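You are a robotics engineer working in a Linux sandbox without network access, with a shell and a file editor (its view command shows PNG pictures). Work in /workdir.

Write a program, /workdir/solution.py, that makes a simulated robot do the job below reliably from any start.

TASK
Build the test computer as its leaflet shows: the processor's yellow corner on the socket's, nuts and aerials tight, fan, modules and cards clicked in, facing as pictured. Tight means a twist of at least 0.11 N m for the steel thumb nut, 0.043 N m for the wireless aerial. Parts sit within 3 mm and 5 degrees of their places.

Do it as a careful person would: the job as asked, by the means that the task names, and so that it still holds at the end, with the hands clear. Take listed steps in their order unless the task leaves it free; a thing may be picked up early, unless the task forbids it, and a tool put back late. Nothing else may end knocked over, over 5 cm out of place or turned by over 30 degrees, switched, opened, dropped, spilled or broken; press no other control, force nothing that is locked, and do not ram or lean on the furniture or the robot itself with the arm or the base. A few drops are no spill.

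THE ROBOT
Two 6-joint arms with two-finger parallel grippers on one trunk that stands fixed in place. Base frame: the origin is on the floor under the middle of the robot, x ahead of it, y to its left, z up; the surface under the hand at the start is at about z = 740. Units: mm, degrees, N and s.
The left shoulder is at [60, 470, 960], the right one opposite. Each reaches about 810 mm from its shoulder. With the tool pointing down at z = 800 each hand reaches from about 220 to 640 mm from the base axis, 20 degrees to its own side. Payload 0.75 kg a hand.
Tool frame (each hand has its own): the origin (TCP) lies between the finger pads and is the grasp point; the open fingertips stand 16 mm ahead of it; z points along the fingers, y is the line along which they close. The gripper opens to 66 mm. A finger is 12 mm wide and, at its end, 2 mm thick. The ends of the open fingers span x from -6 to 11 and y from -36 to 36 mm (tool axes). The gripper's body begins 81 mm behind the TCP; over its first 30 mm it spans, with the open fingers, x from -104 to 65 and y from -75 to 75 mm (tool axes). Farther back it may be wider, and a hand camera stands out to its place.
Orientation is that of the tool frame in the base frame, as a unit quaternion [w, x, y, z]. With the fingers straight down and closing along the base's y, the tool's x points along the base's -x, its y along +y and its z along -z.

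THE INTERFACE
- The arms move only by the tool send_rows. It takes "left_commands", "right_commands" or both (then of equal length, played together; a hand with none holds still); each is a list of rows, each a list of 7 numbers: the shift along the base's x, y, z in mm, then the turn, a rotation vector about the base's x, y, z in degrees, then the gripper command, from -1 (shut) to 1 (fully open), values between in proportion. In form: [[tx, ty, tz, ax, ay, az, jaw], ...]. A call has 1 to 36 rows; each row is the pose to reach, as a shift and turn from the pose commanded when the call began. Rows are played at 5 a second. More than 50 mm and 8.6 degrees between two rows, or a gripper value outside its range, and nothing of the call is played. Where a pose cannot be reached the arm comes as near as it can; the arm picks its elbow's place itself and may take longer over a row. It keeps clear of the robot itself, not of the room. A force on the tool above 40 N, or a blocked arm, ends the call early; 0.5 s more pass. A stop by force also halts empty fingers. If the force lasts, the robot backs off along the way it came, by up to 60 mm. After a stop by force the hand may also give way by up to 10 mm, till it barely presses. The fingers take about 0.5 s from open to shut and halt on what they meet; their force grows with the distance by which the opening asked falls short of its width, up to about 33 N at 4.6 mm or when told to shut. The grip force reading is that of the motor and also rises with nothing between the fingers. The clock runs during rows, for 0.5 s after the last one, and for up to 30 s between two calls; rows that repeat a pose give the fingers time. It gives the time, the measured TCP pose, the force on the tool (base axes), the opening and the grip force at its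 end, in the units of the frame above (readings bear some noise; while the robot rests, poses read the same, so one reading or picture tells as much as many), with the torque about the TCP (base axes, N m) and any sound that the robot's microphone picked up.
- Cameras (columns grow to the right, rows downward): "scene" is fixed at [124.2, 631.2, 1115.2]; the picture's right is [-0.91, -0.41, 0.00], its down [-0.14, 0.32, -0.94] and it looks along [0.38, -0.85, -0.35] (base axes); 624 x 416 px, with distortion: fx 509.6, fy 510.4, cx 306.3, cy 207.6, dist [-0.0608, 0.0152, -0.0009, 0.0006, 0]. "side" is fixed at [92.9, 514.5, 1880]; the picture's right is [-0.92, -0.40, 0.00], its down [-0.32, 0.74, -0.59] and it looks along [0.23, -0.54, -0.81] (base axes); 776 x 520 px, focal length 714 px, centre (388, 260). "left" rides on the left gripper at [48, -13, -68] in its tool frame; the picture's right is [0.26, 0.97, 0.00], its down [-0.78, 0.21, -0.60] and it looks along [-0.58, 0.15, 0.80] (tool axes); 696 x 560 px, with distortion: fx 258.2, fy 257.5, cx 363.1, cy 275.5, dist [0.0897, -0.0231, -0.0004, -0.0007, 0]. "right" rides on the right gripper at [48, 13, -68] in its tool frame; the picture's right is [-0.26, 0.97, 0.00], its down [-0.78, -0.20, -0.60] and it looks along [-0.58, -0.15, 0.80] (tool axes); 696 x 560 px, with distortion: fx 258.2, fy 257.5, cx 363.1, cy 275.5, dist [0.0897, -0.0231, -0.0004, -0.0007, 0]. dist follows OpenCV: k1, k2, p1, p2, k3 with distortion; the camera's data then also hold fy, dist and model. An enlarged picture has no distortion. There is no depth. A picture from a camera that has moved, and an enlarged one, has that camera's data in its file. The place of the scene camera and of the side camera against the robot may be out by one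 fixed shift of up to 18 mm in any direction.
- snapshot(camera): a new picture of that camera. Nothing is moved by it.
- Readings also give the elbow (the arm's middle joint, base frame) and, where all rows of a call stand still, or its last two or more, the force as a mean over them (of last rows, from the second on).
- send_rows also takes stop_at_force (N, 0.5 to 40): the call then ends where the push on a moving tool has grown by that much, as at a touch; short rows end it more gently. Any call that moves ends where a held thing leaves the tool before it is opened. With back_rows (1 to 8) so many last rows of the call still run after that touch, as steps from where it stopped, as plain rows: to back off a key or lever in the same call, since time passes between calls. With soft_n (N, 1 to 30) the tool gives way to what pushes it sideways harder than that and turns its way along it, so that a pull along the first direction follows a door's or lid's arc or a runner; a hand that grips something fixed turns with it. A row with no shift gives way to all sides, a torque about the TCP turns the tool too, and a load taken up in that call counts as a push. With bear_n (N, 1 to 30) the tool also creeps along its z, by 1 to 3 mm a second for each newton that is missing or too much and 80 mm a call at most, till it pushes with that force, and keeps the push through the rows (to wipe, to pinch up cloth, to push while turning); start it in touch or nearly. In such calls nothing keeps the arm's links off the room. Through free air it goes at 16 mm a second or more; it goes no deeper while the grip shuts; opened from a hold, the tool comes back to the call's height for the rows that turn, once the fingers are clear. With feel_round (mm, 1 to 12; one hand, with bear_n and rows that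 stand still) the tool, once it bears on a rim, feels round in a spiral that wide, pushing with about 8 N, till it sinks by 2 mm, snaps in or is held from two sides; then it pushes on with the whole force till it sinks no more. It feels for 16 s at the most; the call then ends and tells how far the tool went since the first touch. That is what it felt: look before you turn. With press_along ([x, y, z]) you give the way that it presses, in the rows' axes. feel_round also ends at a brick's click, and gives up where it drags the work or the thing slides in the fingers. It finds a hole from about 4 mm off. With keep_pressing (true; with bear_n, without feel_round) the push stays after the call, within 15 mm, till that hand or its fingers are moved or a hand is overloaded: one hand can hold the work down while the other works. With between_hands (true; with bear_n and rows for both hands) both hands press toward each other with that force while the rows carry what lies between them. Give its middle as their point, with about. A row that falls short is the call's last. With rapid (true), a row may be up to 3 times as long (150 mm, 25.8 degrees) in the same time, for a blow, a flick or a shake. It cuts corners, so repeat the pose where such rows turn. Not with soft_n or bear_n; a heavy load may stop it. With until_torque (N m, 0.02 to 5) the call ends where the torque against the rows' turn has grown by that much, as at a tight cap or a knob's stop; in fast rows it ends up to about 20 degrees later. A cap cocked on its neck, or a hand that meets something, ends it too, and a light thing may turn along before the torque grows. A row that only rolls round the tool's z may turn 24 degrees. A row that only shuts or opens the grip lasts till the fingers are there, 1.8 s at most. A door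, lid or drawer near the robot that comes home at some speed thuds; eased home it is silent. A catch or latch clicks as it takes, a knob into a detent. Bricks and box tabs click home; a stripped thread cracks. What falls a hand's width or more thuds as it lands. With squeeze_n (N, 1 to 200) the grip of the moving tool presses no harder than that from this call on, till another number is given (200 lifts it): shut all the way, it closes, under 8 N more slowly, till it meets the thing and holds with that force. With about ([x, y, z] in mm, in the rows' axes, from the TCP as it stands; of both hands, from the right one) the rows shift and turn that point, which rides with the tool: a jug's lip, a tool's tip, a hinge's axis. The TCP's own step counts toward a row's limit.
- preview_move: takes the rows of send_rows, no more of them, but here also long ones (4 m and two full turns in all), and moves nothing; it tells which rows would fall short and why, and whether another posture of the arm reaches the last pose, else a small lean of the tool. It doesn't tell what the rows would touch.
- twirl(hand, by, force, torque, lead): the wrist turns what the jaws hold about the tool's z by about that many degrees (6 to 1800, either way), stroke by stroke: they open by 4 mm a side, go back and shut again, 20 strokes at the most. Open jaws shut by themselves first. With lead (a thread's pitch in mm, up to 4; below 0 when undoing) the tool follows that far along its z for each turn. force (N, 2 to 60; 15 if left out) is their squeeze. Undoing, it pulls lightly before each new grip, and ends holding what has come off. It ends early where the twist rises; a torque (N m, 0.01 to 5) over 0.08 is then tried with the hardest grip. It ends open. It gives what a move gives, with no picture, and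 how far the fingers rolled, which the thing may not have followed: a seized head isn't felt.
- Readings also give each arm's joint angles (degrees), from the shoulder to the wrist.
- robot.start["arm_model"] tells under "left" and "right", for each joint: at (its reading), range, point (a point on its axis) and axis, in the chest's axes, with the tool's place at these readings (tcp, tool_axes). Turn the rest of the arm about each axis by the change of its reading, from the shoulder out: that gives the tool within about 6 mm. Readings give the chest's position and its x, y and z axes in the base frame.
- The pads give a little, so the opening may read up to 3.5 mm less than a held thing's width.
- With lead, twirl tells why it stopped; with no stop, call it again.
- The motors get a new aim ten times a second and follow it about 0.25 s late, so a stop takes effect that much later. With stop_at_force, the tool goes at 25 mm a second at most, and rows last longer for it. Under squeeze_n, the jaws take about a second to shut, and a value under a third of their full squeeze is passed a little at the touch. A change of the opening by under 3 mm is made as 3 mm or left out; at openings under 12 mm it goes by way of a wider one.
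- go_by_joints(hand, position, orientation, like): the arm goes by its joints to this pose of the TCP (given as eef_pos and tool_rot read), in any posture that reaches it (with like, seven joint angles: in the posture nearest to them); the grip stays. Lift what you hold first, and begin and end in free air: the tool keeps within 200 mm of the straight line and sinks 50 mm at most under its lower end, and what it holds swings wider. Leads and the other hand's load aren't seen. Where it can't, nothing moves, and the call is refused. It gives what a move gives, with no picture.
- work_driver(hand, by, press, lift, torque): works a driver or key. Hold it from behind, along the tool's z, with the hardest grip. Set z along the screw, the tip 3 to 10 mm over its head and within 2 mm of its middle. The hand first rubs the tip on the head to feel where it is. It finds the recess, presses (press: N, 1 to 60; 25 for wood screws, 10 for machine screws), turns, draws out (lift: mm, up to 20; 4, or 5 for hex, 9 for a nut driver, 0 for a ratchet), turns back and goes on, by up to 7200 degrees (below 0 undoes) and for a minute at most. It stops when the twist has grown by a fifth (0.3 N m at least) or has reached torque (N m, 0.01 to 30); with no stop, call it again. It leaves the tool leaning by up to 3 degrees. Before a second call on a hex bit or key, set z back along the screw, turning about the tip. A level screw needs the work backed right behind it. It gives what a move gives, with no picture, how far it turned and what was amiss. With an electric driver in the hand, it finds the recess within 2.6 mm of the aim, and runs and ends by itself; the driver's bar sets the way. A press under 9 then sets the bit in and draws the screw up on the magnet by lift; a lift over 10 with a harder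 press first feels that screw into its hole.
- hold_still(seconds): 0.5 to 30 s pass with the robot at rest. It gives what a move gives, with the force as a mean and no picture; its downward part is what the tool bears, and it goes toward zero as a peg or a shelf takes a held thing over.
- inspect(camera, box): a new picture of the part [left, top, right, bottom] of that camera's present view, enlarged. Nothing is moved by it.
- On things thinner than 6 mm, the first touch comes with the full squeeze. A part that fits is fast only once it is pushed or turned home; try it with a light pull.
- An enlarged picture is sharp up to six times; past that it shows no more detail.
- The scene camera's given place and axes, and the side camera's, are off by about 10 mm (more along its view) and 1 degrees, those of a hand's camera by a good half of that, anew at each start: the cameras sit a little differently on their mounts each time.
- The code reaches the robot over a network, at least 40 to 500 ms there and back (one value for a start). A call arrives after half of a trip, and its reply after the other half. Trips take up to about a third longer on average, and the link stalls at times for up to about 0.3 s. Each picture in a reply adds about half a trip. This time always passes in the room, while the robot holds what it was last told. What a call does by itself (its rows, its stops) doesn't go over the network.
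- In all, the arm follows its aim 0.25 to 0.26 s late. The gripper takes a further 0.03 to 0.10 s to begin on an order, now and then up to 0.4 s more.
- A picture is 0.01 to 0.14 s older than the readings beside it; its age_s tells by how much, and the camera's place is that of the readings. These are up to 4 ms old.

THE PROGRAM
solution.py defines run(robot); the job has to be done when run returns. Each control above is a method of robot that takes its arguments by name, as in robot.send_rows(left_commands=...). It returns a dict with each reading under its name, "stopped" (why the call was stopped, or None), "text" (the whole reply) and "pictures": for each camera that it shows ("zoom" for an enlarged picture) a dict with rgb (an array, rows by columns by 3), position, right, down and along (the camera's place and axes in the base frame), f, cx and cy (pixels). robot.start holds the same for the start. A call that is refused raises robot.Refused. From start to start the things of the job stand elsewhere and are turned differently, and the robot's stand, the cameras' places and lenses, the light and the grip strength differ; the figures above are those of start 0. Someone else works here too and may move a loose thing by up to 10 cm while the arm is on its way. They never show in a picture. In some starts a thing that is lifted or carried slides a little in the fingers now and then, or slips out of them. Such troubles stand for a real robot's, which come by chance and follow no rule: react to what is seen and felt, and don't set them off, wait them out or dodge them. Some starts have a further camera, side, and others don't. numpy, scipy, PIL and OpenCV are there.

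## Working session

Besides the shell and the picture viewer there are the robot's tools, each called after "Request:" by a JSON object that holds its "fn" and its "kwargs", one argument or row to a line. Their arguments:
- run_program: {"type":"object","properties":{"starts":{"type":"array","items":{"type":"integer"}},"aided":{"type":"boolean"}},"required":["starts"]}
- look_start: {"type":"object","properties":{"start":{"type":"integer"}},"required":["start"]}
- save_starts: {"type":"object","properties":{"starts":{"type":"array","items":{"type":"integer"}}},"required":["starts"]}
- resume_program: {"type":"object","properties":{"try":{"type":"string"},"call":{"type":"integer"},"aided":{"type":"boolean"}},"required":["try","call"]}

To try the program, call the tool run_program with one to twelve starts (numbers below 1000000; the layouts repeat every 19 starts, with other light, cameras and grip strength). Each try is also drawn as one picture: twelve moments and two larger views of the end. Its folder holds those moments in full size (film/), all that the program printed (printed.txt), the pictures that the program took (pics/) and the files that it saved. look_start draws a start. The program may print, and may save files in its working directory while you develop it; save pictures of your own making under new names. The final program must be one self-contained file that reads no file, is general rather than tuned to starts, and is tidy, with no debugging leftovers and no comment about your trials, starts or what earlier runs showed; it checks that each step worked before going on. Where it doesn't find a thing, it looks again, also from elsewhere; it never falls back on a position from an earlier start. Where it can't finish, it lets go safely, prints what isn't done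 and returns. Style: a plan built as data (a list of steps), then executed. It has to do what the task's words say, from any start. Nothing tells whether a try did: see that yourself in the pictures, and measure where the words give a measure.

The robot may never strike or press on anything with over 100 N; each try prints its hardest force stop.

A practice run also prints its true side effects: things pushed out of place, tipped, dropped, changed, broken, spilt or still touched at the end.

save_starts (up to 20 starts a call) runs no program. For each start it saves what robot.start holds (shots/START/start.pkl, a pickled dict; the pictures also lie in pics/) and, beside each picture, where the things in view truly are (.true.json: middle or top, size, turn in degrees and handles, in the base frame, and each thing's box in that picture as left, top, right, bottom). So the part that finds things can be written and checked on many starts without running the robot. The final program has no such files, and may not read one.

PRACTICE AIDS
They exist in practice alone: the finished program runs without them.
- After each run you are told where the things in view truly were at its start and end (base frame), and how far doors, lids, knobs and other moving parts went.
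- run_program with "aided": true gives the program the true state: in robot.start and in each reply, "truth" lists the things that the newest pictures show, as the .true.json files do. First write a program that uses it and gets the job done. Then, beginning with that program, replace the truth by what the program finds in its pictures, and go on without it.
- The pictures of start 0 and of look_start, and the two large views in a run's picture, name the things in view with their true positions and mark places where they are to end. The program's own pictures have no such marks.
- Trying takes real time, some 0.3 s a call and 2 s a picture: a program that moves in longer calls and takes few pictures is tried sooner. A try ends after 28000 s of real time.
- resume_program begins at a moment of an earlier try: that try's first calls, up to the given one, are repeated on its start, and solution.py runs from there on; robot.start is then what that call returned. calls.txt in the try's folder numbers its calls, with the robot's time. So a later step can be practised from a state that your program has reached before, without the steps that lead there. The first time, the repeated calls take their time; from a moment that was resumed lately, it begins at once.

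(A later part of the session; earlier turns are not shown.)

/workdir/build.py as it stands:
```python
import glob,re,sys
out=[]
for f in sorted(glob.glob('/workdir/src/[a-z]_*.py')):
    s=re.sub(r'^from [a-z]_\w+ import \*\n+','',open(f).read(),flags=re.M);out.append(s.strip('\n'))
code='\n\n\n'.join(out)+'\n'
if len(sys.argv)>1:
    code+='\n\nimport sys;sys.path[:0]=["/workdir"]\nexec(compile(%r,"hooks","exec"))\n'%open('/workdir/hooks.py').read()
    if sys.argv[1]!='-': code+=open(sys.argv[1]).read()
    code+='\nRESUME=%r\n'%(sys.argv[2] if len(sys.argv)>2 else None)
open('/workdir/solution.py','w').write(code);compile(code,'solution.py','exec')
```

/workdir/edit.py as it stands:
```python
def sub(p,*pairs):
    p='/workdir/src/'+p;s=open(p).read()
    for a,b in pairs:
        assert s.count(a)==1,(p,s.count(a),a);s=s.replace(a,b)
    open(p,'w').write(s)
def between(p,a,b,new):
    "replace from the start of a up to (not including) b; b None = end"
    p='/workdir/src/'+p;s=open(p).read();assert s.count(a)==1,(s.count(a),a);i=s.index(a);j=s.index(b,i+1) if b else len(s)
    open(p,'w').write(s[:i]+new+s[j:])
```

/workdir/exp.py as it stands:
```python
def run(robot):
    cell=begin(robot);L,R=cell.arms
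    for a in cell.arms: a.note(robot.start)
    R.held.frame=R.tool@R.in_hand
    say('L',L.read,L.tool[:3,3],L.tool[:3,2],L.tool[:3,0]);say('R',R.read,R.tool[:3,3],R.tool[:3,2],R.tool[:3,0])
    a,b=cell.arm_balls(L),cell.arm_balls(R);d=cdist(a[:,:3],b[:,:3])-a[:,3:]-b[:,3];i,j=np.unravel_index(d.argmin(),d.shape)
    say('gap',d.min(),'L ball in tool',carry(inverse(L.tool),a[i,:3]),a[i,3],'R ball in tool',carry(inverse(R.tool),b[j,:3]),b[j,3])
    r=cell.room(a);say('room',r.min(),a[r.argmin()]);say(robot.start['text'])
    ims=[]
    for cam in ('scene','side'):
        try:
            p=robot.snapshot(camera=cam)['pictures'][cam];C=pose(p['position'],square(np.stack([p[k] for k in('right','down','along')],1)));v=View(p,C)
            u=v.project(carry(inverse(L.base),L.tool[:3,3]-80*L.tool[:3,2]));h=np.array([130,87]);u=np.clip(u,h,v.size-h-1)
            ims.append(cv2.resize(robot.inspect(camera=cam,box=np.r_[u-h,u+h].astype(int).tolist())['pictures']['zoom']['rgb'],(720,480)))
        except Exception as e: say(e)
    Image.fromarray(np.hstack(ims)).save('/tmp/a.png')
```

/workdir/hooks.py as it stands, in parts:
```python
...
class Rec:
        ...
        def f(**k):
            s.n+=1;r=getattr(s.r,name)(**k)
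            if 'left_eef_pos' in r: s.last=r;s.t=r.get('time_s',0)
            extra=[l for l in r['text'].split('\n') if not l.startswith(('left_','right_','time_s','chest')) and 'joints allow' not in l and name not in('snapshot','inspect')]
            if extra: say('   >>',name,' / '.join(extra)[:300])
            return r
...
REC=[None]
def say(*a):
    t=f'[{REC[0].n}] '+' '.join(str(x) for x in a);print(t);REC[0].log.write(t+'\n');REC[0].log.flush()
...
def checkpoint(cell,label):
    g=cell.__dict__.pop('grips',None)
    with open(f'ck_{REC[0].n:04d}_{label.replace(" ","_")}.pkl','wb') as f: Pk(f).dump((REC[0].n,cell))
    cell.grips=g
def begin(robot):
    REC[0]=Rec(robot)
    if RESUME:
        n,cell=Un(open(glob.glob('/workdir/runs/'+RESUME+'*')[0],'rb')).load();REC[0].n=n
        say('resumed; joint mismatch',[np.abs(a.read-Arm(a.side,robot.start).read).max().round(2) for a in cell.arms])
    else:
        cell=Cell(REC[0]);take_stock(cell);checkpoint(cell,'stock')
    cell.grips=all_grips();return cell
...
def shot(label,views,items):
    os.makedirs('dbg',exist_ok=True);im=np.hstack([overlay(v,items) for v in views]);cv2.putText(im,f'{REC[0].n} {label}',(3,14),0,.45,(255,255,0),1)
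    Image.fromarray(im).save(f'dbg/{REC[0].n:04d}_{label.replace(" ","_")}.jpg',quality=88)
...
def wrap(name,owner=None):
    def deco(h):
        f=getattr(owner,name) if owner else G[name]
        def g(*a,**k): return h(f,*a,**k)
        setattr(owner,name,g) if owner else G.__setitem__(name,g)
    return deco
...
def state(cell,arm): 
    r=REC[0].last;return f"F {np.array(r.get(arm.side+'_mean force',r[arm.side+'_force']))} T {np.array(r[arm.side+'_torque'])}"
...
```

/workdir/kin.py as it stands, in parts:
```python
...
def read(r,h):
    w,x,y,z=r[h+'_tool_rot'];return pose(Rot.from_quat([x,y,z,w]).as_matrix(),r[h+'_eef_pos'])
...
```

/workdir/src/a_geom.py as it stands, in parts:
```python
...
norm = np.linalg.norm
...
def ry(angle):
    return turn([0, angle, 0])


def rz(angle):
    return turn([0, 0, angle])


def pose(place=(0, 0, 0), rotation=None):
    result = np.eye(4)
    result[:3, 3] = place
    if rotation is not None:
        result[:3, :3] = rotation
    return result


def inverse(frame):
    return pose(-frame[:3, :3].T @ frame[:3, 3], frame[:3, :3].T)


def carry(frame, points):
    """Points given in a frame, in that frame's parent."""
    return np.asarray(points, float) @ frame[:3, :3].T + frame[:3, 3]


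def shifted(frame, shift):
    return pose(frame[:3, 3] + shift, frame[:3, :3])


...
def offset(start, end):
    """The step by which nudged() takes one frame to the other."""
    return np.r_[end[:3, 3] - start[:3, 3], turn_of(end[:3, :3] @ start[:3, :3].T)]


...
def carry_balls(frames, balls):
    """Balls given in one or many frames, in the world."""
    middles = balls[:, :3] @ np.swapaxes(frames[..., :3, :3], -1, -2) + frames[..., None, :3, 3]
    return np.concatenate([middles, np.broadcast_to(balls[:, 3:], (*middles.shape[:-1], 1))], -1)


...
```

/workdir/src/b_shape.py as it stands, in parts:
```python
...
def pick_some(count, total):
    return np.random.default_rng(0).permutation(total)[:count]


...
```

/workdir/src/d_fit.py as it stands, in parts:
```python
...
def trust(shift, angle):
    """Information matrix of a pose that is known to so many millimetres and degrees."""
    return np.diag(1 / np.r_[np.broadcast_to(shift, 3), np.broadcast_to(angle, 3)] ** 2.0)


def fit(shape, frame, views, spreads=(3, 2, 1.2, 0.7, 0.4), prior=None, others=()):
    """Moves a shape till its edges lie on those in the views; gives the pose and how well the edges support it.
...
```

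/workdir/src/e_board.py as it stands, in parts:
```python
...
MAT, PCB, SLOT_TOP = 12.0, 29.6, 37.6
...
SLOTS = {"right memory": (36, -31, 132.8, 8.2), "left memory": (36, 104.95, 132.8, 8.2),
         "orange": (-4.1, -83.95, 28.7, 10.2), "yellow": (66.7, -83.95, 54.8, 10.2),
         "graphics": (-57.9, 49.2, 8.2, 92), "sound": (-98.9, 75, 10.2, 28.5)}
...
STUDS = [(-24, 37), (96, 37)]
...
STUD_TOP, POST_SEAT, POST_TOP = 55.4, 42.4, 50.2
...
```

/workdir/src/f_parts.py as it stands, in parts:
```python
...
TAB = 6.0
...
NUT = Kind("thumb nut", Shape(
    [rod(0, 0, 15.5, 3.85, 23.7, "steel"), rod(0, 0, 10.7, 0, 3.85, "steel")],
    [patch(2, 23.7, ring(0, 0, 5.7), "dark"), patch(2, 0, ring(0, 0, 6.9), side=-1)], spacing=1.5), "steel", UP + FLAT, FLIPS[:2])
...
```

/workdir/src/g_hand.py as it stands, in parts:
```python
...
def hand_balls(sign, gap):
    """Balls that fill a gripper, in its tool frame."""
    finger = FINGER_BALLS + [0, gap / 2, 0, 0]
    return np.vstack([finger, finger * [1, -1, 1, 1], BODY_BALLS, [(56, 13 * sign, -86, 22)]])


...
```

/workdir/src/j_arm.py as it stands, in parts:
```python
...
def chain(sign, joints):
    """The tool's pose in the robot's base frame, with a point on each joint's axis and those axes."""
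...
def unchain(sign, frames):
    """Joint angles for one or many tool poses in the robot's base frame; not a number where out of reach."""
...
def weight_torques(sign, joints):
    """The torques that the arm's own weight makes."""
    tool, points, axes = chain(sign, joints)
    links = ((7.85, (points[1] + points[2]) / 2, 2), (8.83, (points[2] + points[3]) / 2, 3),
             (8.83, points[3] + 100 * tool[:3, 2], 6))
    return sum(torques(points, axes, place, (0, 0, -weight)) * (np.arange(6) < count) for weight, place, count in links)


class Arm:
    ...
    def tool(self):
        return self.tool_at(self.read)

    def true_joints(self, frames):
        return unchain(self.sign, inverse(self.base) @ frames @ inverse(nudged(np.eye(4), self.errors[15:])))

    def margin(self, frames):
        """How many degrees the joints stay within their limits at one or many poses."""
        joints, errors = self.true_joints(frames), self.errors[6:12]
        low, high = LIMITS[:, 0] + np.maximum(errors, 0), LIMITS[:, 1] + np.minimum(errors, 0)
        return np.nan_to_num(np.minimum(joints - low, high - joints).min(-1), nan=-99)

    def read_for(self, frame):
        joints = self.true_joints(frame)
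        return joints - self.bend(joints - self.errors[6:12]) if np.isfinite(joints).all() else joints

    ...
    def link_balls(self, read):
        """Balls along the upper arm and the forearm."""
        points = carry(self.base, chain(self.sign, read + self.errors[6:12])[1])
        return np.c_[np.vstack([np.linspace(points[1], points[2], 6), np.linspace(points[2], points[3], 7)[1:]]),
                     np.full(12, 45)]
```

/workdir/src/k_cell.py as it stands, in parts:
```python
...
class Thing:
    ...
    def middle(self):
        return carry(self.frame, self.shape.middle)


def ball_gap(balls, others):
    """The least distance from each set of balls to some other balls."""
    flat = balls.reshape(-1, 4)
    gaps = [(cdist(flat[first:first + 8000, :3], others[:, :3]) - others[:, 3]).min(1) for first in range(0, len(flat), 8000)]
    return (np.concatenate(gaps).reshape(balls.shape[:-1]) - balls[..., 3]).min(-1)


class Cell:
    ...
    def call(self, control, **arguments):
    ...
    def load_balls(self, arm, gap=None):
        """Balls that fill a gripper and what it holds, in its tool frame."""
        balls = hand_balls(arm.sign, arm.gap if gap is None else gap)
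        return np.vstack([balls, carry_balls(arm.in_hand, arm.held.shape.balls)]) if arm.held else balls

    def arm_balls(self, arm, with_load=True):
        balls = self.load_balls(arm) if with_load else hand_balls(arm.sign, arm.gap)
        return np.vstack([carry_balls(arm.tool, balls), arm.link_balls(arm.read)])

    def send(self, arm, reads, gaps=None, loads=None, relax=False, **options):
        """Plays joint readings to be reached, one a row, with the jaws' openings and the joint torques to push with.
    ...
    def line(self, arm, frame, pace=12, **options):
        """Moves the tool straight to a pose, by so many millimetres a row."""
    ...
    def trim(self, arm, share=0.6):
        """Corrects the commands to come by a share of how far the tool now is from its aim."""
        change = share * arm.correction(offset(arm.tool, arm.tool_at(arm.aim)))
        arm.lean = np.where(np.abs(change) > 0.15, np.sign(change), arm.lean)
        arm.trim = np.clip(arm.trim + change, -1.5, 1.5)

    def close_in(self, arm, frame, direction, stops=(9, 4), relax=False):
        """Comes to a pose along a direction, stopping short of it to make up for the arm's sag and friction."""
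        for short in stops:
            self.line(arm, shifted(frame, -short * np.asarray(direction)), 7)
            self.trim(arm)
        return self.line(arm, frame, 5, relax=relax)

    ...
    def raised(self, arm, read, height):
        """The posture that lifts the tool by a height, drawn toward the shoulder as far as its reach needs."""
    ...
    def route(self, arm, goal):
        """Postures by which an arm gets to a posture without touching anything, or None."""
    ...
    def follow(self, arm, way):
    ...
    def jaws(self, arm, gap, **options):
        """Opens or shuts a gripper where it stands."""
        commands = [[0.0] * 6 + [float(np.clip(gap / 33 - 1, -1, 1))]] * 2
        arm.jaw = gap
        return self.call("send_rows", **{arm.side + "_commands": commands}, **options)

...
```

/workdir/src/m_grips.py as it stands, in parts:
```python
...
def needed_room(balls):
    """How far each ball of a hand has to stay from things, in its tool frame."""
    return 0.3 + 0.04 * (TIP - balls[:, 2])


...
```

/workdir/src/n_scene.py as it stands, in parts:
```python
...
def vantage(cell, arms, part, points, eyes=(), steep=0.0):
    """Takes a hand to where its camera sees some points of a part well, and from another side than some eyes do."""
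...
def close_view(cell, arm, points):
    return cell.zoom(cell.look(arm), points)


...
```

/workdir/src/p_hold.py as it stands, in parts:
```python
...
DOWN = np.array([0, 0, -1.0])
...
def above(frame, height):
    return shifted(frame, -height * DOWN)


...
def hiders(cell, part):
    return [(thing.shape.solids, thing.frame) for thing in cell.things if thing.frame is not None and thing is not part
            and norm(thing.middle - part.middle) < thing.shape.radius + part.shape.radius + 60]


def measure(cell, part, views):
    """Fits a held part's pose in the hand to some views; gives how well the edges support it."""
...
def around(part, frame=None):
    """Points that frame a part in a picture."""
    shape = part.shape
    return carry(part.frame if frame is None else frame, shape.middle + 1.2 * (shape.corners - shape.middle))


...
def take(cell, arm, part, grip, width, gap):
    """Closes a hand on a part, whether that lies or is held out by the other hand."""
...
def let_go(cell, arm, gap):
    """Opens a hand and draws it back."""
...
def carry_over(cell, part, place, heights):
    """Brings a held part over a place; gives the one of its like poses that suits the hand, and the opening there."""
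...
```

View /tmp/a.png

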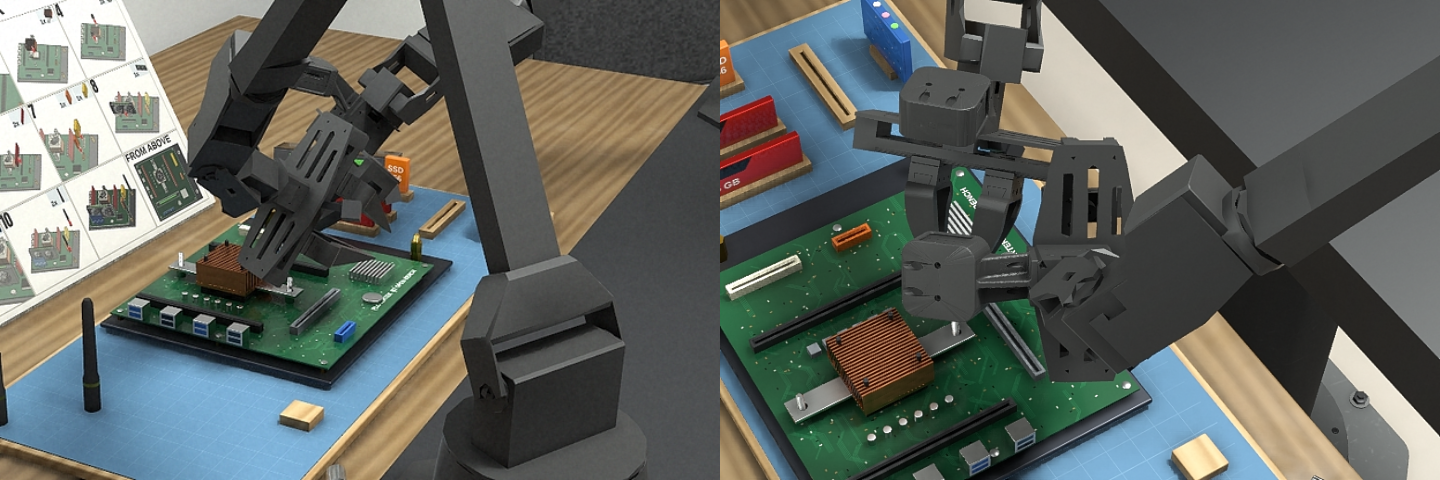

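```bash
cd /workdir && cat > t.py <<'EOF'
from edit import *
between('k_cell.py','    def close_in(','    def raised(','''    def close_in(self, arm, frame, direction, stops=(9, 4), relax=False):
        """Comes to a pose along a direction, stopping short of it to make up for the arm's sag and friction."""
        direction = np.asarray(direction)
        if (frame[:3, 3] - arm.tool[:3, 3]) @ direction < stops[0] + 3:
            self.line(arm, shifted(frame, -(stops[0] + 6) * direction), 7)
        for short in stops:
            self.line(arm, shifted(frame, -short * direction), 7)
            self.trim(arm)
        return self.line(arm, frame, 5, relax=relax)

    def way_is_free(self, arm, start, end, meeting):
        """Whether a way that is straight in the joints leaves room; less will do near its ends."""
        count = int(np.abs((end - start) * [1, 1, 0.8, 0.4, 0.4, 0.3]).max() / 1.5) + 2
        reads = np.linspace(start, end, count)
        base, bend = arm.base, arm.bend((start + end) / 2)
        balls = carry_balls(np.array([base @ chain(arm.sign, read + bend)[0] for read in reads]), self.load_balls(arm))
        gone, left = (norm(balls[..., :3] - balls[index, :, :3], axis=-1) for index in (0, -1))
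        room = self.room(balls)
        if (room < np.minimum(np.minimum(room[0] + 0.25 * gone, np.maximum(room[-1], 0) + 0.25 * left) - 1.5, 16)).any():
            return False
        others = self.arm_balls(self.other(arm))
        others = others[others[:, 3] > 4]
        if ball_gap(np.array([arm.link_balls(read) for read in reads[::3]]), others).min() < 12:
            return False
        large = balls[0, :, 3] > 4
        room = ball_gap(balls[:, large, None], others)
        near_end = np.maximum(room[-1], 3) + 0.3 * left[:, large] if meeting else np.inf
        return (room > np.minimum(np.minimum(room[0] + 0.3 * gone[:, large], near_end) - 1.5, 24)).all()

''')
between('k_cell.py','    def route(','    def follow(','''    def route(self, arm, goal, meeting=False):
        """Postures by which an arm gets to a posture without touching anything, or None."""
        known = {}

        def free(start, end):
            key = start.tobytes() + end.tobytes()
            if key not in known:
                known[key] = self.way_is_free(arm, start, end, meeting and end is goal)
            return known[key]
        heights = sorted(itertools.product((0, 40, 90, 160), repeat=2), key=sum)
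        for by_way_of in ([], [arm.rest]) if np.isfinite(goal).all() else ():
            for up, down in heights:
                way = ([arm.aim] + [self.raised(arm, arm.aim, up)] * (up > 0) + by_way_of
                       + [self.raised(arm, goal, down)] * (down > 0) + [goal])
                if all(free(start, end) for start, end in zip(way, way[1:])):
                    return way
        return None

    def go(self, arm, goal):
        """Takes an arm to a posture through free air, moving the other arm aside if need be."""
        other = self.other(arm)
        way = self.route(arm, goal, other.held is not None)
        if way is None and not other.held and np.abs(other.read - other.rest).max() > 5:
            self.follow(other, self.route(other, other.rest))
            way = self.route(arm, goal)
        self.follow(arm, way)

''')
EOF
./py t.py; grep -n "way_room\|way_is_free" src/*.py | grep -v "^src/k_cell"; cat src/l_survey.py | sed -n 1,75p
cat > explib.py <<'EOF'
def slot(k): x,y,a,b=SLOTS[k];return pose((x,y,SLOT_TOP-TAB),rz(0 if a>b else -90))
def hover(cell,part,goal,entry):
    arm=part.holder;place,gap=carry_over(cell,part,goal,(entry+12,entry+18,entry+8))
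    low=part.shape.points[part.shape.points[:,2]<8];pts=carry(part.frame,low[pick_some(8,len(low))])
    obs=vantage(cell,[cell.other(arm)],part,pts,[(arm.tool@arm.eye)[:3,3]],-0.5)
    v=close_view(cell,arm,around(part));measure(cell,part,[v]);own=part.frame
    if obs: measure(cell,part,[v,close_view(cell,obs,around(part))]);say('  own vs both',offset(own,part.frame))
    return place,gap,obs
def peek(cell,obs,part,X,label,doubt=(1,2)):
    v=close_view(cell,obs,around(part,X));Y,s=fit(part.shape,X,[v.close or v],(3,2,1.5,1,.5,.3),(X,trust(*doubt)),hiders(cell,part));shot(label,[v.close or v],[(part.shape,Y)]);say('  peek',label,f'{s:.2f}',offset(X,Y));return Y
EOF
cat explib.py > exp.py; cat >> exp.py <<'EOF'
def run(robot):
    cell=begin(robot);part=[t for t in cell.things if t.holder][0];arm=part.holder;goal=pose((*STUDS[0],STUD_TOP))
    place,gap,obs=hover(cell,part,goal,0);tool=place@inverse(arm.in_hand)
    for k in range(3):
        cell.close_in(arm,above(tool,1),DOWN,(7,3.5));o=offset(above(place,1),part.frame);say('  at entry',o,state(cell,arm))
        if norm(o[:2])<.6: break
    checkpoint(cell,'entry')
    for h in (-2,-5,-8,-11,-14):
        cell.line(arm,above(tool,h),4);say('  lowered to',h,offset(place,part.frame),state(cell,arm))
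    peek(cell,obs,part,part.frame,'on stud');checkpoint(cell,'on stud');X=part.frame
    cell.line(arm,above(tool,X[2,3]-place[2,3]),4)
    let_go(cell,arm,gap);part.frame=peek(cell,obs,part,X,'released',(3,3));checkpoint(cell,'released')
EOF
./py build.py exp.py 021_start9/ck_0185
```

```text
from k_cell import *


# ---------------------------------------------------------------- the first look round

SPOTS = [(150, 40), (130, 210), (130, 370), (0, 300), (-130, 370), (-130, 220), (-160, 50)]
UNSEEN = Thing("unseen things", Shape([box(0, 0, 600, 1000, 0, 115)], spacing=100), np.eye(4), veil=1)


def leaflet_shape():
    """The room behind the tray in which the leaflet leans."""
    return Shape([box(290 + 0.35 * low, 0, 240 - 0.7 * low, 480, low, low + 27) for low in range(0, 270, 27)], spacing=60)


def viewpoints(cell, arm, target, distance, steepness=(0, 15, 30, 45), rolls=(-60, -30, 0, 30, 60), room=15):
    """Tool poses, within reach and clear of everything, from which a point shows ahead of the fingers."""
    directions = [rz(heading) @ ry(-tilt) @ [0, 0, -1.0] for tilt in steepness
                  for heading in (range(0, 360, 30) if tilt else [0])]
    ahead = pose(-(arm.eye[:3, 3] + distance * unit([-0.12, 0, 1])))
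    frames = np.array([pose(target, facing(direction, roll + 30 * arm.sign)) @ ahead
                       for direction in directions for roll in rolls])
    frames = frames[arm.margin(frames) > 2]
    if len(frames):
        frames = frames[cell.room(carry_balls(frames, cell.load_balls(arm))).min(1) > room]
    return frames


def effort(arm, frames):
    """About how far an arm has to go to each pose."""
    return norm((arm.true_joints(frames) - arm.read) * [10, 10, 8, 4, 4, 3], axis=-1)


def find_mainboard(cell, arm):
    """Finds the mainboard for one arm, and its camera's place on the gripper."""
    pictures = [cell.robot.start["pictures"][arm.side]]
    for x, y, height in ((330, 110, 270), (390, 40, 300), (300, 220, 330), (420, 160, 330), (270, 30, 260)):
        on_table = arm.base @ pose((x, -y * arm.sign, TABLE + height), facing(rz(25 * arm.sign) @ ry(-28) @ [0, 0, -1], 0))
        if arm.margin(on_table) < 0:
            continue
        cell.travel(arm, on_table)
        pictures.append(cell.robot.snapshot(camera=arm.side)["pictures"][arm.side])
        arm.eye, support = eye_in_tool(pictures[-3:], arm.mount, arm.gap)
        view = cell.view_of(arm, pictures[-1])
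        patch_found = green_patch(view, PCB)
        if support < 0.4 or patch_found is None:
            continue
        middle, angle = patch_found
        for quarter in (0, 90, -90, 180):
            board = pose((*middle, 0), rz(angle + quarter)) @ pose((0, -15, 0))
            guess = cell.view_of(arm, pictures[-1])
            guess.camera = inverse(board) @ view.camera
            found = board_by_specks(guess, 30, 3, tries=250)
            if found and found[1] >= 14:
                arm.rough_base = inverse(board) @ arm.rough_base
                arm.learn(guess.read, found[0], found[2])
                return
    raise Setback(f"the {arm.side} hand does not see the mainboard")


def calibrate(cell, arm):
    """Looks at the mainboard from several sides, to learn the arm's errors."""
    views, seen = [], [arm.read]
    for index, (x, y) in enumerate(((-40, 40), (30, 0), (-40, -30), (0, 70), (-50, 10), (20, 50), (-20, -20)) * 2):
        if len(arm.sightings) >= 7:
            break
        frames = viewpoints(cell, arm, (x, 15 - y * arm.sign, PCB), (230, 270)[index % 2], (0, 20, 38), room=25)
        if not len(frames):
            continue
        novelty = cdist(arm.true_joints(frames) * [3, 2, 1.5, 1, 1, 0.7], np.array(seen) * [3, 2, 1.5, 1, 1, 0.7]).min(1)
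        cell.travel(arm, frames[np.argmax(np.minimum(novelty, 45 + 12 * len(seen)) - 0.05 * effort(arm, frames))])
        seen.append(arm.read)
        views.append(cell.look(arm, (14, 2) if len(arm.sightings) < 3 else (5, 0.7)))
    if len(arm.sightings) < 4:
        raise Setback(f"the {arm.side} hand sees too little of the mainboard")
    arm.eye = refine_eye([view.picture for view in views], arm.eye, arm.gap)
```

Request:
{"fn": "resume_program", "kwargs": {
  "try": "021_start9",
  "call": 185
}}

```text
start 9: the program ran to its end; ended at 363 s after 22 calls; force stops 0; side effects: none; picture: runs/023_start9/film.png
truly, at the start (base frame, mm): processor middle [320.0, 280.0, 765.0], turned -90.0 degrees; copper heat sink middle [419.0, 459.0, 763.0], turned -14.0 degrees; steel thumb nut middle [258.0, 341.0, 747.0], turned -152.0 degrees; steel thumb nut middle [606.0, 294.0, 748.0], turned 167.0 degrees; cooler fan middle [558.0, 489.0, 747.0], turned -113.0 degrees; red memory stick middle [495.0, -105.0, 773.0], turned -90.0 degrees; red memory stick middle [495.0, -150.0, 773.0], turned -90.0 degrees; yellow power module middle [596.0, -202.0, 747.0], turned -1.0 degrees; orange drive module middle [450.0, -215.0, 778.0], turned -90.0 degrees; graphics card middle [563.0, -297.0, 755.0], turned -165.0 degrees; blue sound card middle [315.0, -172.0, 780.0], turned -90.0 degrees; wireless aerial middle [540.0, 400.0, 803.0], turned -90.0 degrees; wireless aerial middle [485.0, 345.0, 803.0], turned -90.0 degrees; test bench mainboard middle [440.0, 80.0, 774.0], turned -90.0 degrees; computer parts board middle [425.0, 80.0, 751.0], turned -90.0 degrees
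truly, at the end (base frame, mm): processor middle [476.0, 117.0, 776.0], turned -89.0 degrees; copper heat sink middle [475.0, 118.0, 794.0], turned 90.0 degrees; steel thumb nut middle [258.0, 341.0, 747.0], turned -152.0 degrees; steel thumb nut middle [416.0, 117.0, 799.0], turned 139.0 degrees; cooler fan middle [558.0, 489.0, 747.0], turned -113.0 degrees; red memory stick middle [495.0, -105.0, 773.0], turned -90.0 degrees; red memory stick middle [495.0, -150.0, 773.0], turned -90.0 degrees; yellow power module middle [596.0, -202.0, 747.0], turned -1.0 degrees; orange drive module middle [450.0, -215.0, 778.0], turned -90.0 degrees; graphics card middle [563.0, -297.0, 755.0], turned -165.0 degrees; blue sound card middle [315.0, -172.0, 780.0], turned -90.0 degrees; wireless aerial middle [540.0, 400.0, 803.0], turned -90.0 degrees; wireless aerial middle [485.0, 345.0, 803.0], turned -90.0 degrees; test bench mainboard middle [440.0, 80.0, 774.0], turned -90.0 degrees; computer parts board middle [425.0, 80.0, 751.0], turned -90.0 degrees; test computer leaflet middle [743.0, 85.0, 873.0], turned -94.0 degrees
[185] resumed; joint mismatch [np.float64(0.21), np.float64(0.07)]
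[190]   measure thumb nut sup 0.69 gap 14.8 change [-0.4   0.4   0.01 -0.16 -0.11  0.19] doubt [0.15]
[192]   measure thumb nut sup 0.61 gap 14.8 change [-0.27 -0.06  0.75 -0.13 -0.    0.02] doubt [0.15, 0.15]
[192]   own vs both [ 0.51  0.48 -0.39  0.08  0.07  0.07]
[195]   at entry [ 0.26 -0.33 -2.31 -0.04 -0.08 -0.08] F [ 0.14 -0.66  1.76] T [-0.06  0.07 -0.02]
[196]   lowered to -2 [ 0.55 -0.18 -2.21  0.06 -0.04 -0.05] F [ 0.   -0.74  1.92] T [-0.15  0.09 -0.08]
[197]   lowered to -5 [ 0.33 -0.23 -5.79  0.05 -0.05 -0.06] F [-0.75 -1.68  1.8 ] T [-0.13  0.08 -0.06]
[198]   lowered to -8 [ 0.22 -0.17 -8.87  0.12 -0.04 -0.28] F [-0.15 -1.27  2.78] T [-0.19  0.19 -0.11]
[199]   lowered to -11 [ 0.31 -0.07 -8.86  0.16 -0.14 -0.31] F [-3.39 -5.66  6.33] T [-0.28  0.21 -0.13]
[200]   lowered to -14 [ 0.48  0.19 -8.94  0.3  -0.21 -0.29] F [ -6.67 -10.92   9.77] T [-0.25  0.16 -0.12]
[202]   peek on stud 0.60 [-0.18  0.16  0.04  1.2   0.44  0.01]
[207]   peek released 0.59 [-0.46  0.81  0.92 -1.79  0.52 -0.01]
```

```bash
cd /workdir && cat >> hooks.py <<'EOF'
@wrap('send',Cell)
def _(f,cell,arm,reads,*a,**k):
    before=arm.read;r=f(cell,arm,reads,*a,**k);moved=next((q for q in reads[::-1] if np.abs(q-reads[-1]).max()>1e-6),before)
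    with open('moves.txt','a') as o: o.write(' '.join(f'{v:.3f}' for v in np.r_[REC[0].n,arm.sign,bool(k.get('relax')),k.get('loads') is not None,cell.grips[arm.held.kind].weight if arm.held else 0,before,arm.aim,unchain(arm.sign,arm.command),arm.read,arm.lean,arm.trim,reads[-1]-moved])+'\n')
    return r
EOF
cat explib.py > exp.py; cat >> exp.py <<'EOF'
def run(robot):
    cell=begin(robot);part=min([t for t in cell.things if t.kind is NUT],key=lambda t:norm(t.middle[:2]-STUDS[0]));arm,obs=cell.arms
    part.frame=pose((*STUDS[0],47));cell.go(obs,obs.rest)
    fr=np.array([pose((0,0,13+16),rz(a)@ry(180)) for a in range(0,360,15)]);tools=part.frame@fr
    balls=hand_balls(arm.sign,26);sl=(cell.room(carry_balls(tools,balls),[part])-needed_room(balls)).min(1);say('slack',sl.round(1),'margin',arm.margin(tools).round())
    i=np.argmin(np.abs(arm.true_joints(tools)[:,5]));take(cell,arm,part,fr[i],15.5,26);checkpoint(cell,'gripped')
    low=part.shape.points[part.shape.points[:,2]<8];pts=carry(part.frame,low[pick_some(8,len(low))]);obs=vantage(cell,[obs],part,pts,[],-1.5);arm.held=None;part.holder=None
    part.frame=peek(cell,obs,part,part.frame,'before',(1,1));checkpoint(cell,'watched')
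    for k in range(5):
        r=cell.call('twirl',hand=arm.side,by=360,force=15,lead=1.0);say('twirled',arm.read,arm.tool[:3,3],state(cell,arm),arm.gap)
        part.frame=peek(cell,obs,part,part.frame,'twirl',(1,1));say(part.frame[:3,3])
        if r['stopped'] or 'rose' in r['text']: break
EOF
./py build.py exp.py 023_start9/ck_0207
```

```text
(no output)
```

Request:
{"fn": "resume_program", "kwargs": {
  "try": "023_start9",
  "call": 207
}}

```text
start 9: the program ran to its end; ended at 445 s after 17 calls; force stops 0; side effects: pc nut1 is still touched; picture: runs/024_start9/film.png
truly, at the start (base frame, mm): processor middle [320.0, 280.0, 765.0], turned -90.0 degrees; copper heat sink middle [419.0, 459.0, 763.0], turned -14.0 degrees; steel thumb nut middle [258.0, 341.0, 747.0], turned -152.0 degrees; steel thumb nut middle [606.0, 294.0, 748.0], turned 167.0 degrees; cooler fan middle [558.0, 489.0, 747.0], turned -113.0 degrees; red memory stick middle [495.0, -105.0, 773.0], turned -90.0 degrees; red memory stick middle [495.0, -150.0, 773.0], turned -90.0 degrees; yellow power module middle [596.0, -202.0, 747.0], turned -1.0 degrees; orange drive module middle [450.0, -215.0, 778.0], turned -90.0 degrees; graphics card middle [563.0, -297.0, 755.0], turned -165.0 degrees; blue sound card middle [315.0, -172.0, 780.0], turned -90.0 degrees; wireless aerial middle [540.0, 400.0, 803.0], turned -90.0 degrees; wireless aerial middle [485.0, 345.0, 803.0], turned -90.0 degrees; test bench mainboard middle [440.0, 80.0, 774.0], turned -90.0 degrees; computer parts board middle [425.0, 80.0, 751.0], turned -90.0 degrees
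truly, at the end (base frame, mm): processor middle [476.0, 117.0, 776.0], turned -89.0 degrees; copper heat sink middle [475.0, 118.0, 794.0], turned 90.0 degrees; steel thumb nut middle [258.0, 341.0, 747.0], turned -152.0 degrees; steel thumb nut middle [416.0, 117.0, 798.0], turned -109.0 degrees; cooler fan middle [558.0, 489.0, 747.0], turned -113.0 degrees; red memory stick middle [495.0, -105.0, 773.0], turned -90.0 degrees; red memory stick middle [495.0, -150.0, 773.0], turned -90.0 degrees; yellow power module middle [596.0, -202.0, 747.0], turned -1.0 degrees; orange drive module middle [450.0, -215.0, 778.0], turned -90.0 degrees; graphics card middle [563.0, -297.0, 755.0], turned -165.0 degrees; wireless aerial middle [540.0, 400.0, 803.0], turned -90.0 degrees; wireless aerial middle [485.0, 345.0, 803.0], turned -90.0 degrees; test bench mainboard middle [440.0, 80.0, 774.0], turned -90.0 degrees; computer parts board middle [425.0, 80.0, 751.0], turned -90.0 degrees; test computer leaflet middle [743.0, 85.0, 873.0], turned -94.0 degrees; macro pad board middle [735.0, 250.0, 546.0], turned -90.0 degrees
[207] resumed; joint mismatch [np.float64(0.03), np.float64(0.15)]
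[208] slack [11.6 11.6 11.6 11.6 11.6 11.6 11.6 11.6 11.6 11.6 11.6 11.6 11.6 11.6 11.6 11.6 11.6 11.6 11.6 11.6 11.6 11.6 11.6 11.6] margin [ 30.  30.  30.  30.  30.  30.  29.  14.  -1. -15.   0.  15.  30.  30.  30.  30.  30.  30.  30.  30.  30.  30.  30.  30.]
[218]   shut left gap 14.2 force 33.0
[218]   take thumb nut left tilt 1 open 26 sup 0.74 refit [ 0.05  0.08 -0.06 -0.42 -0.4  -0.  ] gap 14.2/15.5 miss [-1.45  1.18 -2.61  0.5   0.57  0.03]
[221]   peek before 0.36 [ 0.16 -0.39 -0.   -0.1   0.07  0.  ]
[222]    >> twirl fingers rolled: 271.0 / strokes: 7 / stopped: the arm has no room for the strokes
[222] twirled [  45.84   39.05   80.82   -1.25   57.95 -157.31] [-24.8   36.33  66.15] F [ 4.2 -5.2  3.9] T [0.1  0.12 0.02] 15.1
[224]   peek twirl 0.24 [ 0.36 -0.    0.44  0.05  0.03 -0.  ]
[224] [-25.57  38.63  44.48]
```

```bash
cd /workdir && cat > mv.py <<'EOF'
import sys,glob,numpy as np
from j_arm import *
np.set_printoptions(precision=2,suppress=True,linewidth=220,floatmode='fixed',sign=' ')
for f in glob.glob('runs/'+sys.argv[1]+'*/moves.txt'):
    for r in np.loadtxt(f,ndmin=2):
        n,s,relax,loaded,w=r[:5];before,aim,cmd,read,lean,trim,last=r[5:].reshape(7,6)
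        if len(sys.argv)>2 and not int(sys.argv[2])<=n<=int(sys.argv[3]): continue
        L=weight_torques(s,read);print(int(n),'LR'[int(s>0)],int(relax),'mv',(read-before)[:3].clip(-9,9),'lean',lean[:3],'err',(read-aim),'trim',trim[:3],'cmd-read',(cmd-read),'L',L[1:3])
EOF
./py mv.py 024; tail -5 runs/024_start9/calls.txt
```

```text
208 R 1 mv [-9.00 -9.00  9.00] lean [-0.00 -0.00  0.00] err [ 0.46  0.59  0.25 -0.36 -0.56  0.36] trim [ 0.00 -0.00  0.00] cmd-read [-0.46 -0.86 -0.60  0.37  0.50 -0.36] L [ 1.82  4.10]
210 L 1 mv [ 9.00  9.00 -9.00] lean [ 0.00  0.00 -0.00] err [-0.12  0.04 -0.28  0.16  0.21 -0.02] trim [-0.00 -0.00  0.00] cmd-read [ 0.12 -1.30 -0.03 -0.16 -0.22  0.02] L [ 8.44  3.72]
213 L 0 mv [ 0.02  2.21  2.42] lean [-0.18  1.00  1.00] err [-0.09  0.02 -0.38 -0.05  0.29  0.30] trim [-0.00 -0.00  0.00] cmd-read [ 0.07 -0.57  0.33  0.06 -0.38 -0.32] L [ 8.49  3.59]
214 L 0 mv [ 0.02  0.74  0.25] lean [-0.15  1.00  1.00] err [-0.07  0.21 -0.38 -0.00  0.21 -0.06] trim [ 0.04  0.08  0.05] cmd-read [ 0.10 -0.68  0.38  0.08 -0.24 -0.16] L [ 8.51  3.56]
215 L 0 mv [ 0.01  0.26  0.26] lean [-0.13  1.00  1.00] err [-0.06  0.09 -0.27 -0.01  0.22 -0.04] trim [ 0.06  0.05  0.08] cmd-read [ 0.12 -0.59  0.30  0.13 -0.13 -0.17] L [ 8.51  3.54]
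216 L 0 mv [ 0.04  0.35  0.26] lean [-0.11  1.00  1.00] err [-0.02  0.05 -0.15 -0.07  0.03  0.04] trim [ 0.09  0.07  0.11] cmd-read [ 0.10 -0.53  0.21  0.23  0.10 -0.26] L [ 8.52  3.53]
219 R 1 mv [ 9.00  9.00 -9.00] lean [ 0.00  0.00 -0.00] err [ 0.07  0.30 -0.08 -0.43  0.00  0.55] trim [ 0.00 -0.00  0.00] cmd-read [-0.07 -1.54 -0.26  0.22 -0.01 -0.55] L [ 8.26  3.95]
220 390.5 s snapshot
221 390.8 s inspect
222 444.5 s twirl
223 444.7 s snapshot
224 444.9 s inspect
```

```bash
cd /workdir && cat >> explib.py <<'EOF'
def truth(cell,arm,name):
    r=cell.robot.snapshot(camera=arm.side);return [(t['centre'],t['yaw'],t.get('tilt')) for t in r.get('truth',[]) if name in t['name'] or 'mainboard' in t['name']]
def arc(arm,place,grip,angles): return [arm.read_for(place@pose(rotation=rz(a))@grip) for a in angles]
EOF
cat explib.py > exp.py; cat >> exp.py <<'EOF'
def run(robot):
    cell=begin(robot);arm,obs=cell.arms;part=min([t for t in cell.things if t.kind is NUT],key=lambda t:norm(t.middle[:2]-STUDS[0]))
    place=pose((*STUDS[0],47));grip=pose((0,0,13+16),ry(180));A=np.arange(-360,360,5.);J=arm.true_joints(np.array([place@pose(rotation=rz(a))@grip for a in A]))[:,5]
    mid=A[np.argmin(np.abs(J)+np.abs(A)*1e-3)];now=mid
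    for k in range(7):
        cell.jaws(arm,24);cell.send(arm,arc(arm,above(place,3),grip,np.linspace(now,mid+150,30)));now=mid+150
        cell.close_in(arm,place@pose(rotation=rz(now))@grip,DOWN,(4,),relax=True);miss=offset(place@pose(rotation=rz(now))@grip,arm.tool)
        cell.jaws(arm,0,squeeze_n=12);say('stroke',k,'miss',miss[:3],offset(place@pose(rotation=rz(now))@grip,arm.tool)[:3],truth(cell,obs,'nut'));out=[]
        for j in range(10):
            cell.heard='';r=cell.send(arm,arc(arm,place,grip,np.linspace(now,now-30,5)[1:]));now-=30;place=above(place,-30/360)
            out.append(f"{r['left_torque'][2]:.2f}/{arm.read[5]-arm.aim[5]:.1f}/{norm(r['left_force'][:2]):.0f}")
        say('  ',*out,'z',arm.tool[2,3].round(1));checkpoint(cell,f'stroke{k}')
    cell.jaws(arm,24);say(truth(cell,obs,'nut'))
EOF
./py build.py exp.py 024_start9/ck_0221
```

```text
(no output)
```

Request:
{"fn": "resume_program", "kwargs": {
  "try": "024_start9",
  "call": 221,
  "aided": true
}}

```text
start 9: the program ran to its end; ended at 636 s after 127 calls; force stops 0; side effects: none; picture: runs/025_start9/film.png
truly, at the start (base frame, mm): processor middle [320.0, 280.0, 765.0], turned -90.0 degrees; copper heat sink middle [419.0, 459.0, 763.0], turned -14.0 degrees; steel thumb nut middle [258.0, 341.0, 747.0], turned -152.0 degrees; steel thumb nut middle [606.0, 294.0, 748.0], turned 167.0 degrees; cooler fan middle [558.0, 489.0, 747.0], turned -113.0 degrees; red memory stick middle [495.0, -105.0, 773.0], turned -90.0 degrees; red memory stick middle [495.0, -150.0, 773.0], turned -90.0 degrees; yellow power module middle [596.0, -202.0, 747.0], turned -1.0 degrees; orange drive module middle [450.0, -215.0, 778.0], turned -90.0 degrees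; graphics card middle [563.0, -297.0, 755.0], turned -165.0 degrees; blue sound card middle [315.0, -172.0, 780.0], turned -90.0 degrees; wireless aerial middle [540.0, 400.0, 803.0], turned -90.0 degrees; wireless aerial middle [485.0, 345.0, 803.0], turned -90.0 degrees; test bench mainboard middle [440.0, 80.0, 774.0], turned -90.0 degrees; computer parts board middle [425.0, 80.0, 751.0], turned -90.0 degrees
truly, at the end (base frame, mm): processor middle [476.0, 117.0, 776.0], turned -89.0 degrees; copper heat sink middle [475.0, 118.0, 794.0], turned 90.0 degrees; steel thumb nut middle [258.0, 341.0, 747.0], turned -152.0 degrees; steel thumb nut middle [416.0, 117.0, 794.0], turned -128.0 degrees; cooler fan middle [558.0, 489.0, 747.0], turned -113.0 degrees; red memory stick middle [495.0, -105.0, 773.0], turned -90.0 degrees; red memory stick middle [495.0, -150.0, 773.0], turned -90.0 degrees; yellow power module middle [596.0, -202.0, 747.0], turned -1.0 degrees; orange drive module middle [450.0, -215.0, 778.0], turned -90.0 degrees; graphics card middle [563.0, -297.0, 755.0], turned -165.0 degrees; blue sound card middle [315.0, -172.0, 780.0], turned -90.0 degrees; wireless aerial middle [540.0, 400.0, 803.0], turned -90.0 degrees; wireless aerial middle [485.0, 345.0, 803.0], turned -90.0 degrees; test bench mainboard middle [440.0, 80.0, 774.0], turned -90.0 degrees; computer parts board middle [425.0, 80.0, 751.0], turned -90.0 degrees; test computer leaflet middle [743.0, 85.0, 873.0], turned -94.0 degrees
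sumed; joint mismatch [np.float64(0.05), np.float64(0.38)]
[227]   shut left gap 14.8 force 9.5
[228] stroke 0 miss [0.33 0.11 0.48] [-0.18  0.29  0.51] [([258.0, 341.0, 747.0], -152.0, 90), ([416.0, 117.0, 798.0], 135.0, 0), ([440.0, 80.0, 774.0], -90.0, 0)]
[238]    0.08/0.3/5 0.06/0.1/5 0.00/-0.0/1 0.02/-0.0/3 0.03/0.1/6 0.01/0.5/8 0.04/0.4/6 0.04/0.6/5 0.00/0.3/2 0.03/0.4/1 z 75.9
[245]   shut left gap 15.3 force 9.3
[246] stroke 1 miss [0.42 0.2  0.44] [0.22 0.   0.44] [([258.0, 341.0, 747.0], -152.0, 90), ([416.0, 117.0, 798.0], -170.0, 0), ([440.0, 80.0, 774.0], -90.0, 0)]
[256]    0.04/0.4/6 0.02/0.2/6 -0.02/0.2/2 0.03/0.5/0 0.03/0.3/2 0.06/0.4/8 0.06/0.4/8 0.02/0.5/3 -0.01/0.2/1 0.02/0.2/2 z 75.1
[263]   shut left gap 15.1 force 10.0
[264] stroke 2 miss [-0.47  0.3  -1.38] [-0.17  0.61 -1.19] [([258.0, 341.0, 747.0], -152.0, 90), ([416.0, 117.0, 797.0], -109.0, 0), ([440.0, 80.0, 774.0], -90.0, 0)]
[274]    -0.03/0.1/1 0.01/0.1/5 0.03/0.2/1 -0.04/0.2/2 0.03/0.2/3 0.05/0.3/6 0.04/0.8/8 0.03/0.7/5 0.01/0.7/5 -0.02/0.2/3 z 72.8
[281]   shut left gap 15.3 force 9.3
[282] stroke 3 miss [-0.18  0.41  0.14] [ 0.35 -1.16 -0.  ] [([258.0, 341.0, 747.0], -152.0, 90), ([416.0, 117.0, 797.0], -37.0, 0), ([440.0, 80.0, 774.0], -90.0, 0)]
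[292]    0.02/0.2/3 0.00/-0.0/5 -0.01/0.2/5 -0.02/0.1/3 0.04/0.1/4 -0.03/0.3/3 0.00/0.5/2 0.06/0.7/8 0.00/0.4/4 0.01/-0.1/3 z 73.1
[299]   shut left gap 15.1 force 10.2
[300] stroke 4 miss [-0.45 -0.27 -0.06] [ 0.04 -0.07  0.03] [([258.0, 341.0, 747.0], -152.0, 90), ([416.0, 117.0, 796.0], 23.0, 0), ([440.0, 80.0, 774.0], -90.0, 0)]
[310]    0.00/-0.0/1 0.03/0.1/3 0.03/0.4/1 0.01/0.2/4 0.01/-0.1/6 0.02/0.6/9 0.00/0.4/7 0.06/0.7/3 -0.02/0.5/1 0.00/0.3/3 z 72.2
[317]   shut left gap 15.3 force 10.1
[318] stroke 5 miss [-0.36  0.73 -1.1 ] [-0.06  0.83 -1.  ] [([258.0, 341.0, 747.0], -152.0, 90), ([416.0, 117.0, 795.0], 98.0, 0), ([440.0, 80.0, 774.0], -90.0, 0)]
[328]    0.02/0.3/3 -0.03/0.0/5 0.05/0.1/1 0.01/0.1/5 -0.01/-0.2/8 0.05/0.5/5 0.05/0.4/8 0.04/0.5/4 -0.05/0.0/2 0.06/0.3/1 z 70.6
[335]   shut left gap 15.3 force 10.1
[336] stroke 6 miss [0.74 0.21 1.3 ] [ 0.36 -0.75  1.37] [([258.0, 341.0, 747.0], -152.0, 90), ([416.0, 117.0, 795.0], 156.0, 0), ([440.0, 80.0, 774.0], -90.0, 0)]
[346]    -0.01/-0.0/4 0.00/0.1/4 0.03/-0.2/5 -0.02/-0.2/4 0.01/-0.2/6 0.04/0.4/2 0.06/0.4/8 0.03/0.3/3 0.02/0.4/1 0.01/0.3/1 z 71.5
[348] [([258.0, 341.0, 747.0], -152.0, 90), ([416.0, 117.0, 794.0], -128.0, 0), ([440.0, 80.0, 774.0], -90.0, 0)]
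```

```bash
cd /workdir && cat explib.py > exp.py; cat >> exp.py <<'EOF'
def run(robot):
    cell=begin(robot);arm,obs=cell.arms;part=min([t for t in cell.things if t.kind is NUT],key=lambda t:norm(t.middle[:2]-STUDS[0]))
    place=pose((*STUDS[0],42.5));grip=pose((0,0,13+16),ry(180));A=np.arange(-360,360,5.);J=arm.true_joints(np.array([place@pose(rotation=rz(a))@grip for a in A]))[:,5]
    mid=A[np.argmin(np.abs(J)+np.abs(A)*1e-3)];now=mid-150;say('tool errors',arm.errors[15:],'eye',offset(arm.mount,arm.eye))
    for k,(sq,n,step) in enumerate(((12,10,30),(12,6,10),(20,6,10),(200,8,10),(200,10,30))):
        cell.jaws(arm,24);cell.send(arm,arc(arm,above(place,3),grip,np.linspace(now,mid+150,30)));now=mid+150
        cell.close_in(arm,place@pose(rotation=rz(now))@grip,DOWN,(4,),relax=True)
        cell.jaws(arm,0,squeeze_n=sq);say('stroke',k,truth(cell,obs,'nut')[1:]);out=[]
        for j in range(n):
            cell.heard='';r=cell.send(arm,arc(arm,place,grip,np.linspace(now,now-step,5)[1:]));now-=step
            out.append(f"{r['left_torque'][2]:.2f}/{arm.read[5]-arm.aim[5]:.1f}/{norm(r['left_force'][:2]):.0f}")
        say('  ',*out,'z',arm.tool[2,3].round(1));checkpoint(cell,f'stroke{k}')
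    cell.jaws(arm,24);say(truth(cell,obs,'nut')[1:])
EOF
./py build.py exp.py 025_start9/ck_0346
```

```text
(no output)
```

Request:
{"fn": "resume_program", "kwargs": {
  "try": "025_start9",
  "call": 346,
  "aided": true
}}

```text
start 9: the program crashed; ended at 672 s after 18 calls; force stops 0; side effects: pc nut1 is still touched; picture: runs/026_start9/film.png
truly, at the start (base frame, mm): processor middle [320.0, 280.0, 765.0], turned -90.0 degrees; copper heat sink middle [419.0, 459.0, 763.0], turned -14.0 degrees; steel thumb nut middle [258.0, 341.0, 747.0], turned -152.0 degrees; steel thumb nut middle [606.0, 294.0, 748.0], turned 167.0 degrees; cooler fan middle [558.0, 489.0, 747.0], turned -113.0 degrees; red memory stick middle [495.0, -105.0, 773.0], turned -90.0 degrees; red memory stick middle [495.0, -150.0, 773.0], turned -90.0 degrees; yellow power module middle [596.0, -202.0, 747.0], turned -1.0 degrees; orange drive module middle [450.0, -215.0, 778.0], turned -90.0 degrees; graphics card middle [563.0, -297.0, 755.0], turned -165.0 degrees; blue sound card middle [315.0, -172.0, 780.0], turned -90.0 degrees; wireless aerial middle [540.0, 400.0, 803.0], turned -90.0 degrees; wireless aerial middle [485.0, 345.0, 803.0], turned -90.0 degrees; test bench mainboard middle [440.0, 80.0, 774.0], turned -90.0 degrees; computer parts board middle [425.0, 80.0, 751.0], turned -90.0 degrees
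truly, at the end (base frame, mm): copper heat sink middle [472.0, 120.0, 794.0], turned 90.0 degrees; steel thumb nut middle [258.0, 341.0, 747.0], turned -152.0 degrees; steel thumb nut middle [413.0, 120.0, 794.0], turned 69.0 degrees; cooler fan middle [558.0, 489.0, 747.0], turned -113.0 degrees; red memory stick middle [495.0, -105.0, 773.0], turned -90.0 degrees; red memory stick middle [495.0, -150.0, 773.0], turned -90.0 degrees; yellow power module middle [596.0, -202.0, 747.0], turned -1.0 degrees; orange drive module middle [450.0, -215.0, 778.0], turned -90.0 degrees; graphics card middle [563.0, -297.0, 755.0], turned -165.0 degrees; blue sound card middle [315.0, -172.0, 780.0], turned -90.0 degrees; wireless aerial middle [540.0, 400.0, 803.0], turned -90.0 degrees; wireless aerial middle [485.0, 345.0, 803.0], turned -90.0 degrees; test bench mainboard middle [437.0, 83.0, 774.0], turned -90.0 degrees; computer parts board middle [425.0, 80.0, 751.0], turned -90.0 degrees; test computer leaflet middle [743.0, 85.0, 873.0], turned -94.0 degrees; macro pad board middle [735.0, 250.0, 546.0], turned -90.0 degrees
[346] resumed; joint mismatch [np.float64(0.08), np.float64(0.14)]
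[346] tool errors [ 0.    0.15 -0.28  0.08  0.01  0.  ] eye [ 8.02  2.44 -2.58 -0.11 -0.18 -0.05]
[353]   shut left gap 15.1 force 9.3
[354] stroke 0 [([416.0, 117.0, 794.0], -127.0, 0), ([440.0, 80.0, 774.0], -90.0, 0)]
[364]    >> send_rows stopped in row 4 (left hand): the held thing left the tool; the commanded pose is now the measured one
Traceback (most recent call last):
  File "solution.py", line 2138, in run
    cell.heard='';r=cell.send(arm,arc(arm,place,grip,np.linspace(now,now-step,5)[1:]));now-=step
                    ~~~~~~~~~^^^^^^^^^^^^^^^^^^^^^^^^^^^^^^^^^^^^^^^^^^^^^^^^^^^^^^^^^
  File "hooks", line 60, in g
  File "hooks", line 102, in _
  File "solution.py", line 1217, in send
    raise Setback(f"the {arm.side} arm was stopped: {reply['stopped']}")
<run_path>.Setback: the left arm was stopped: stopped in row 4 (left hand): the held thing left the tool; the commanded pose is now the measured one
```

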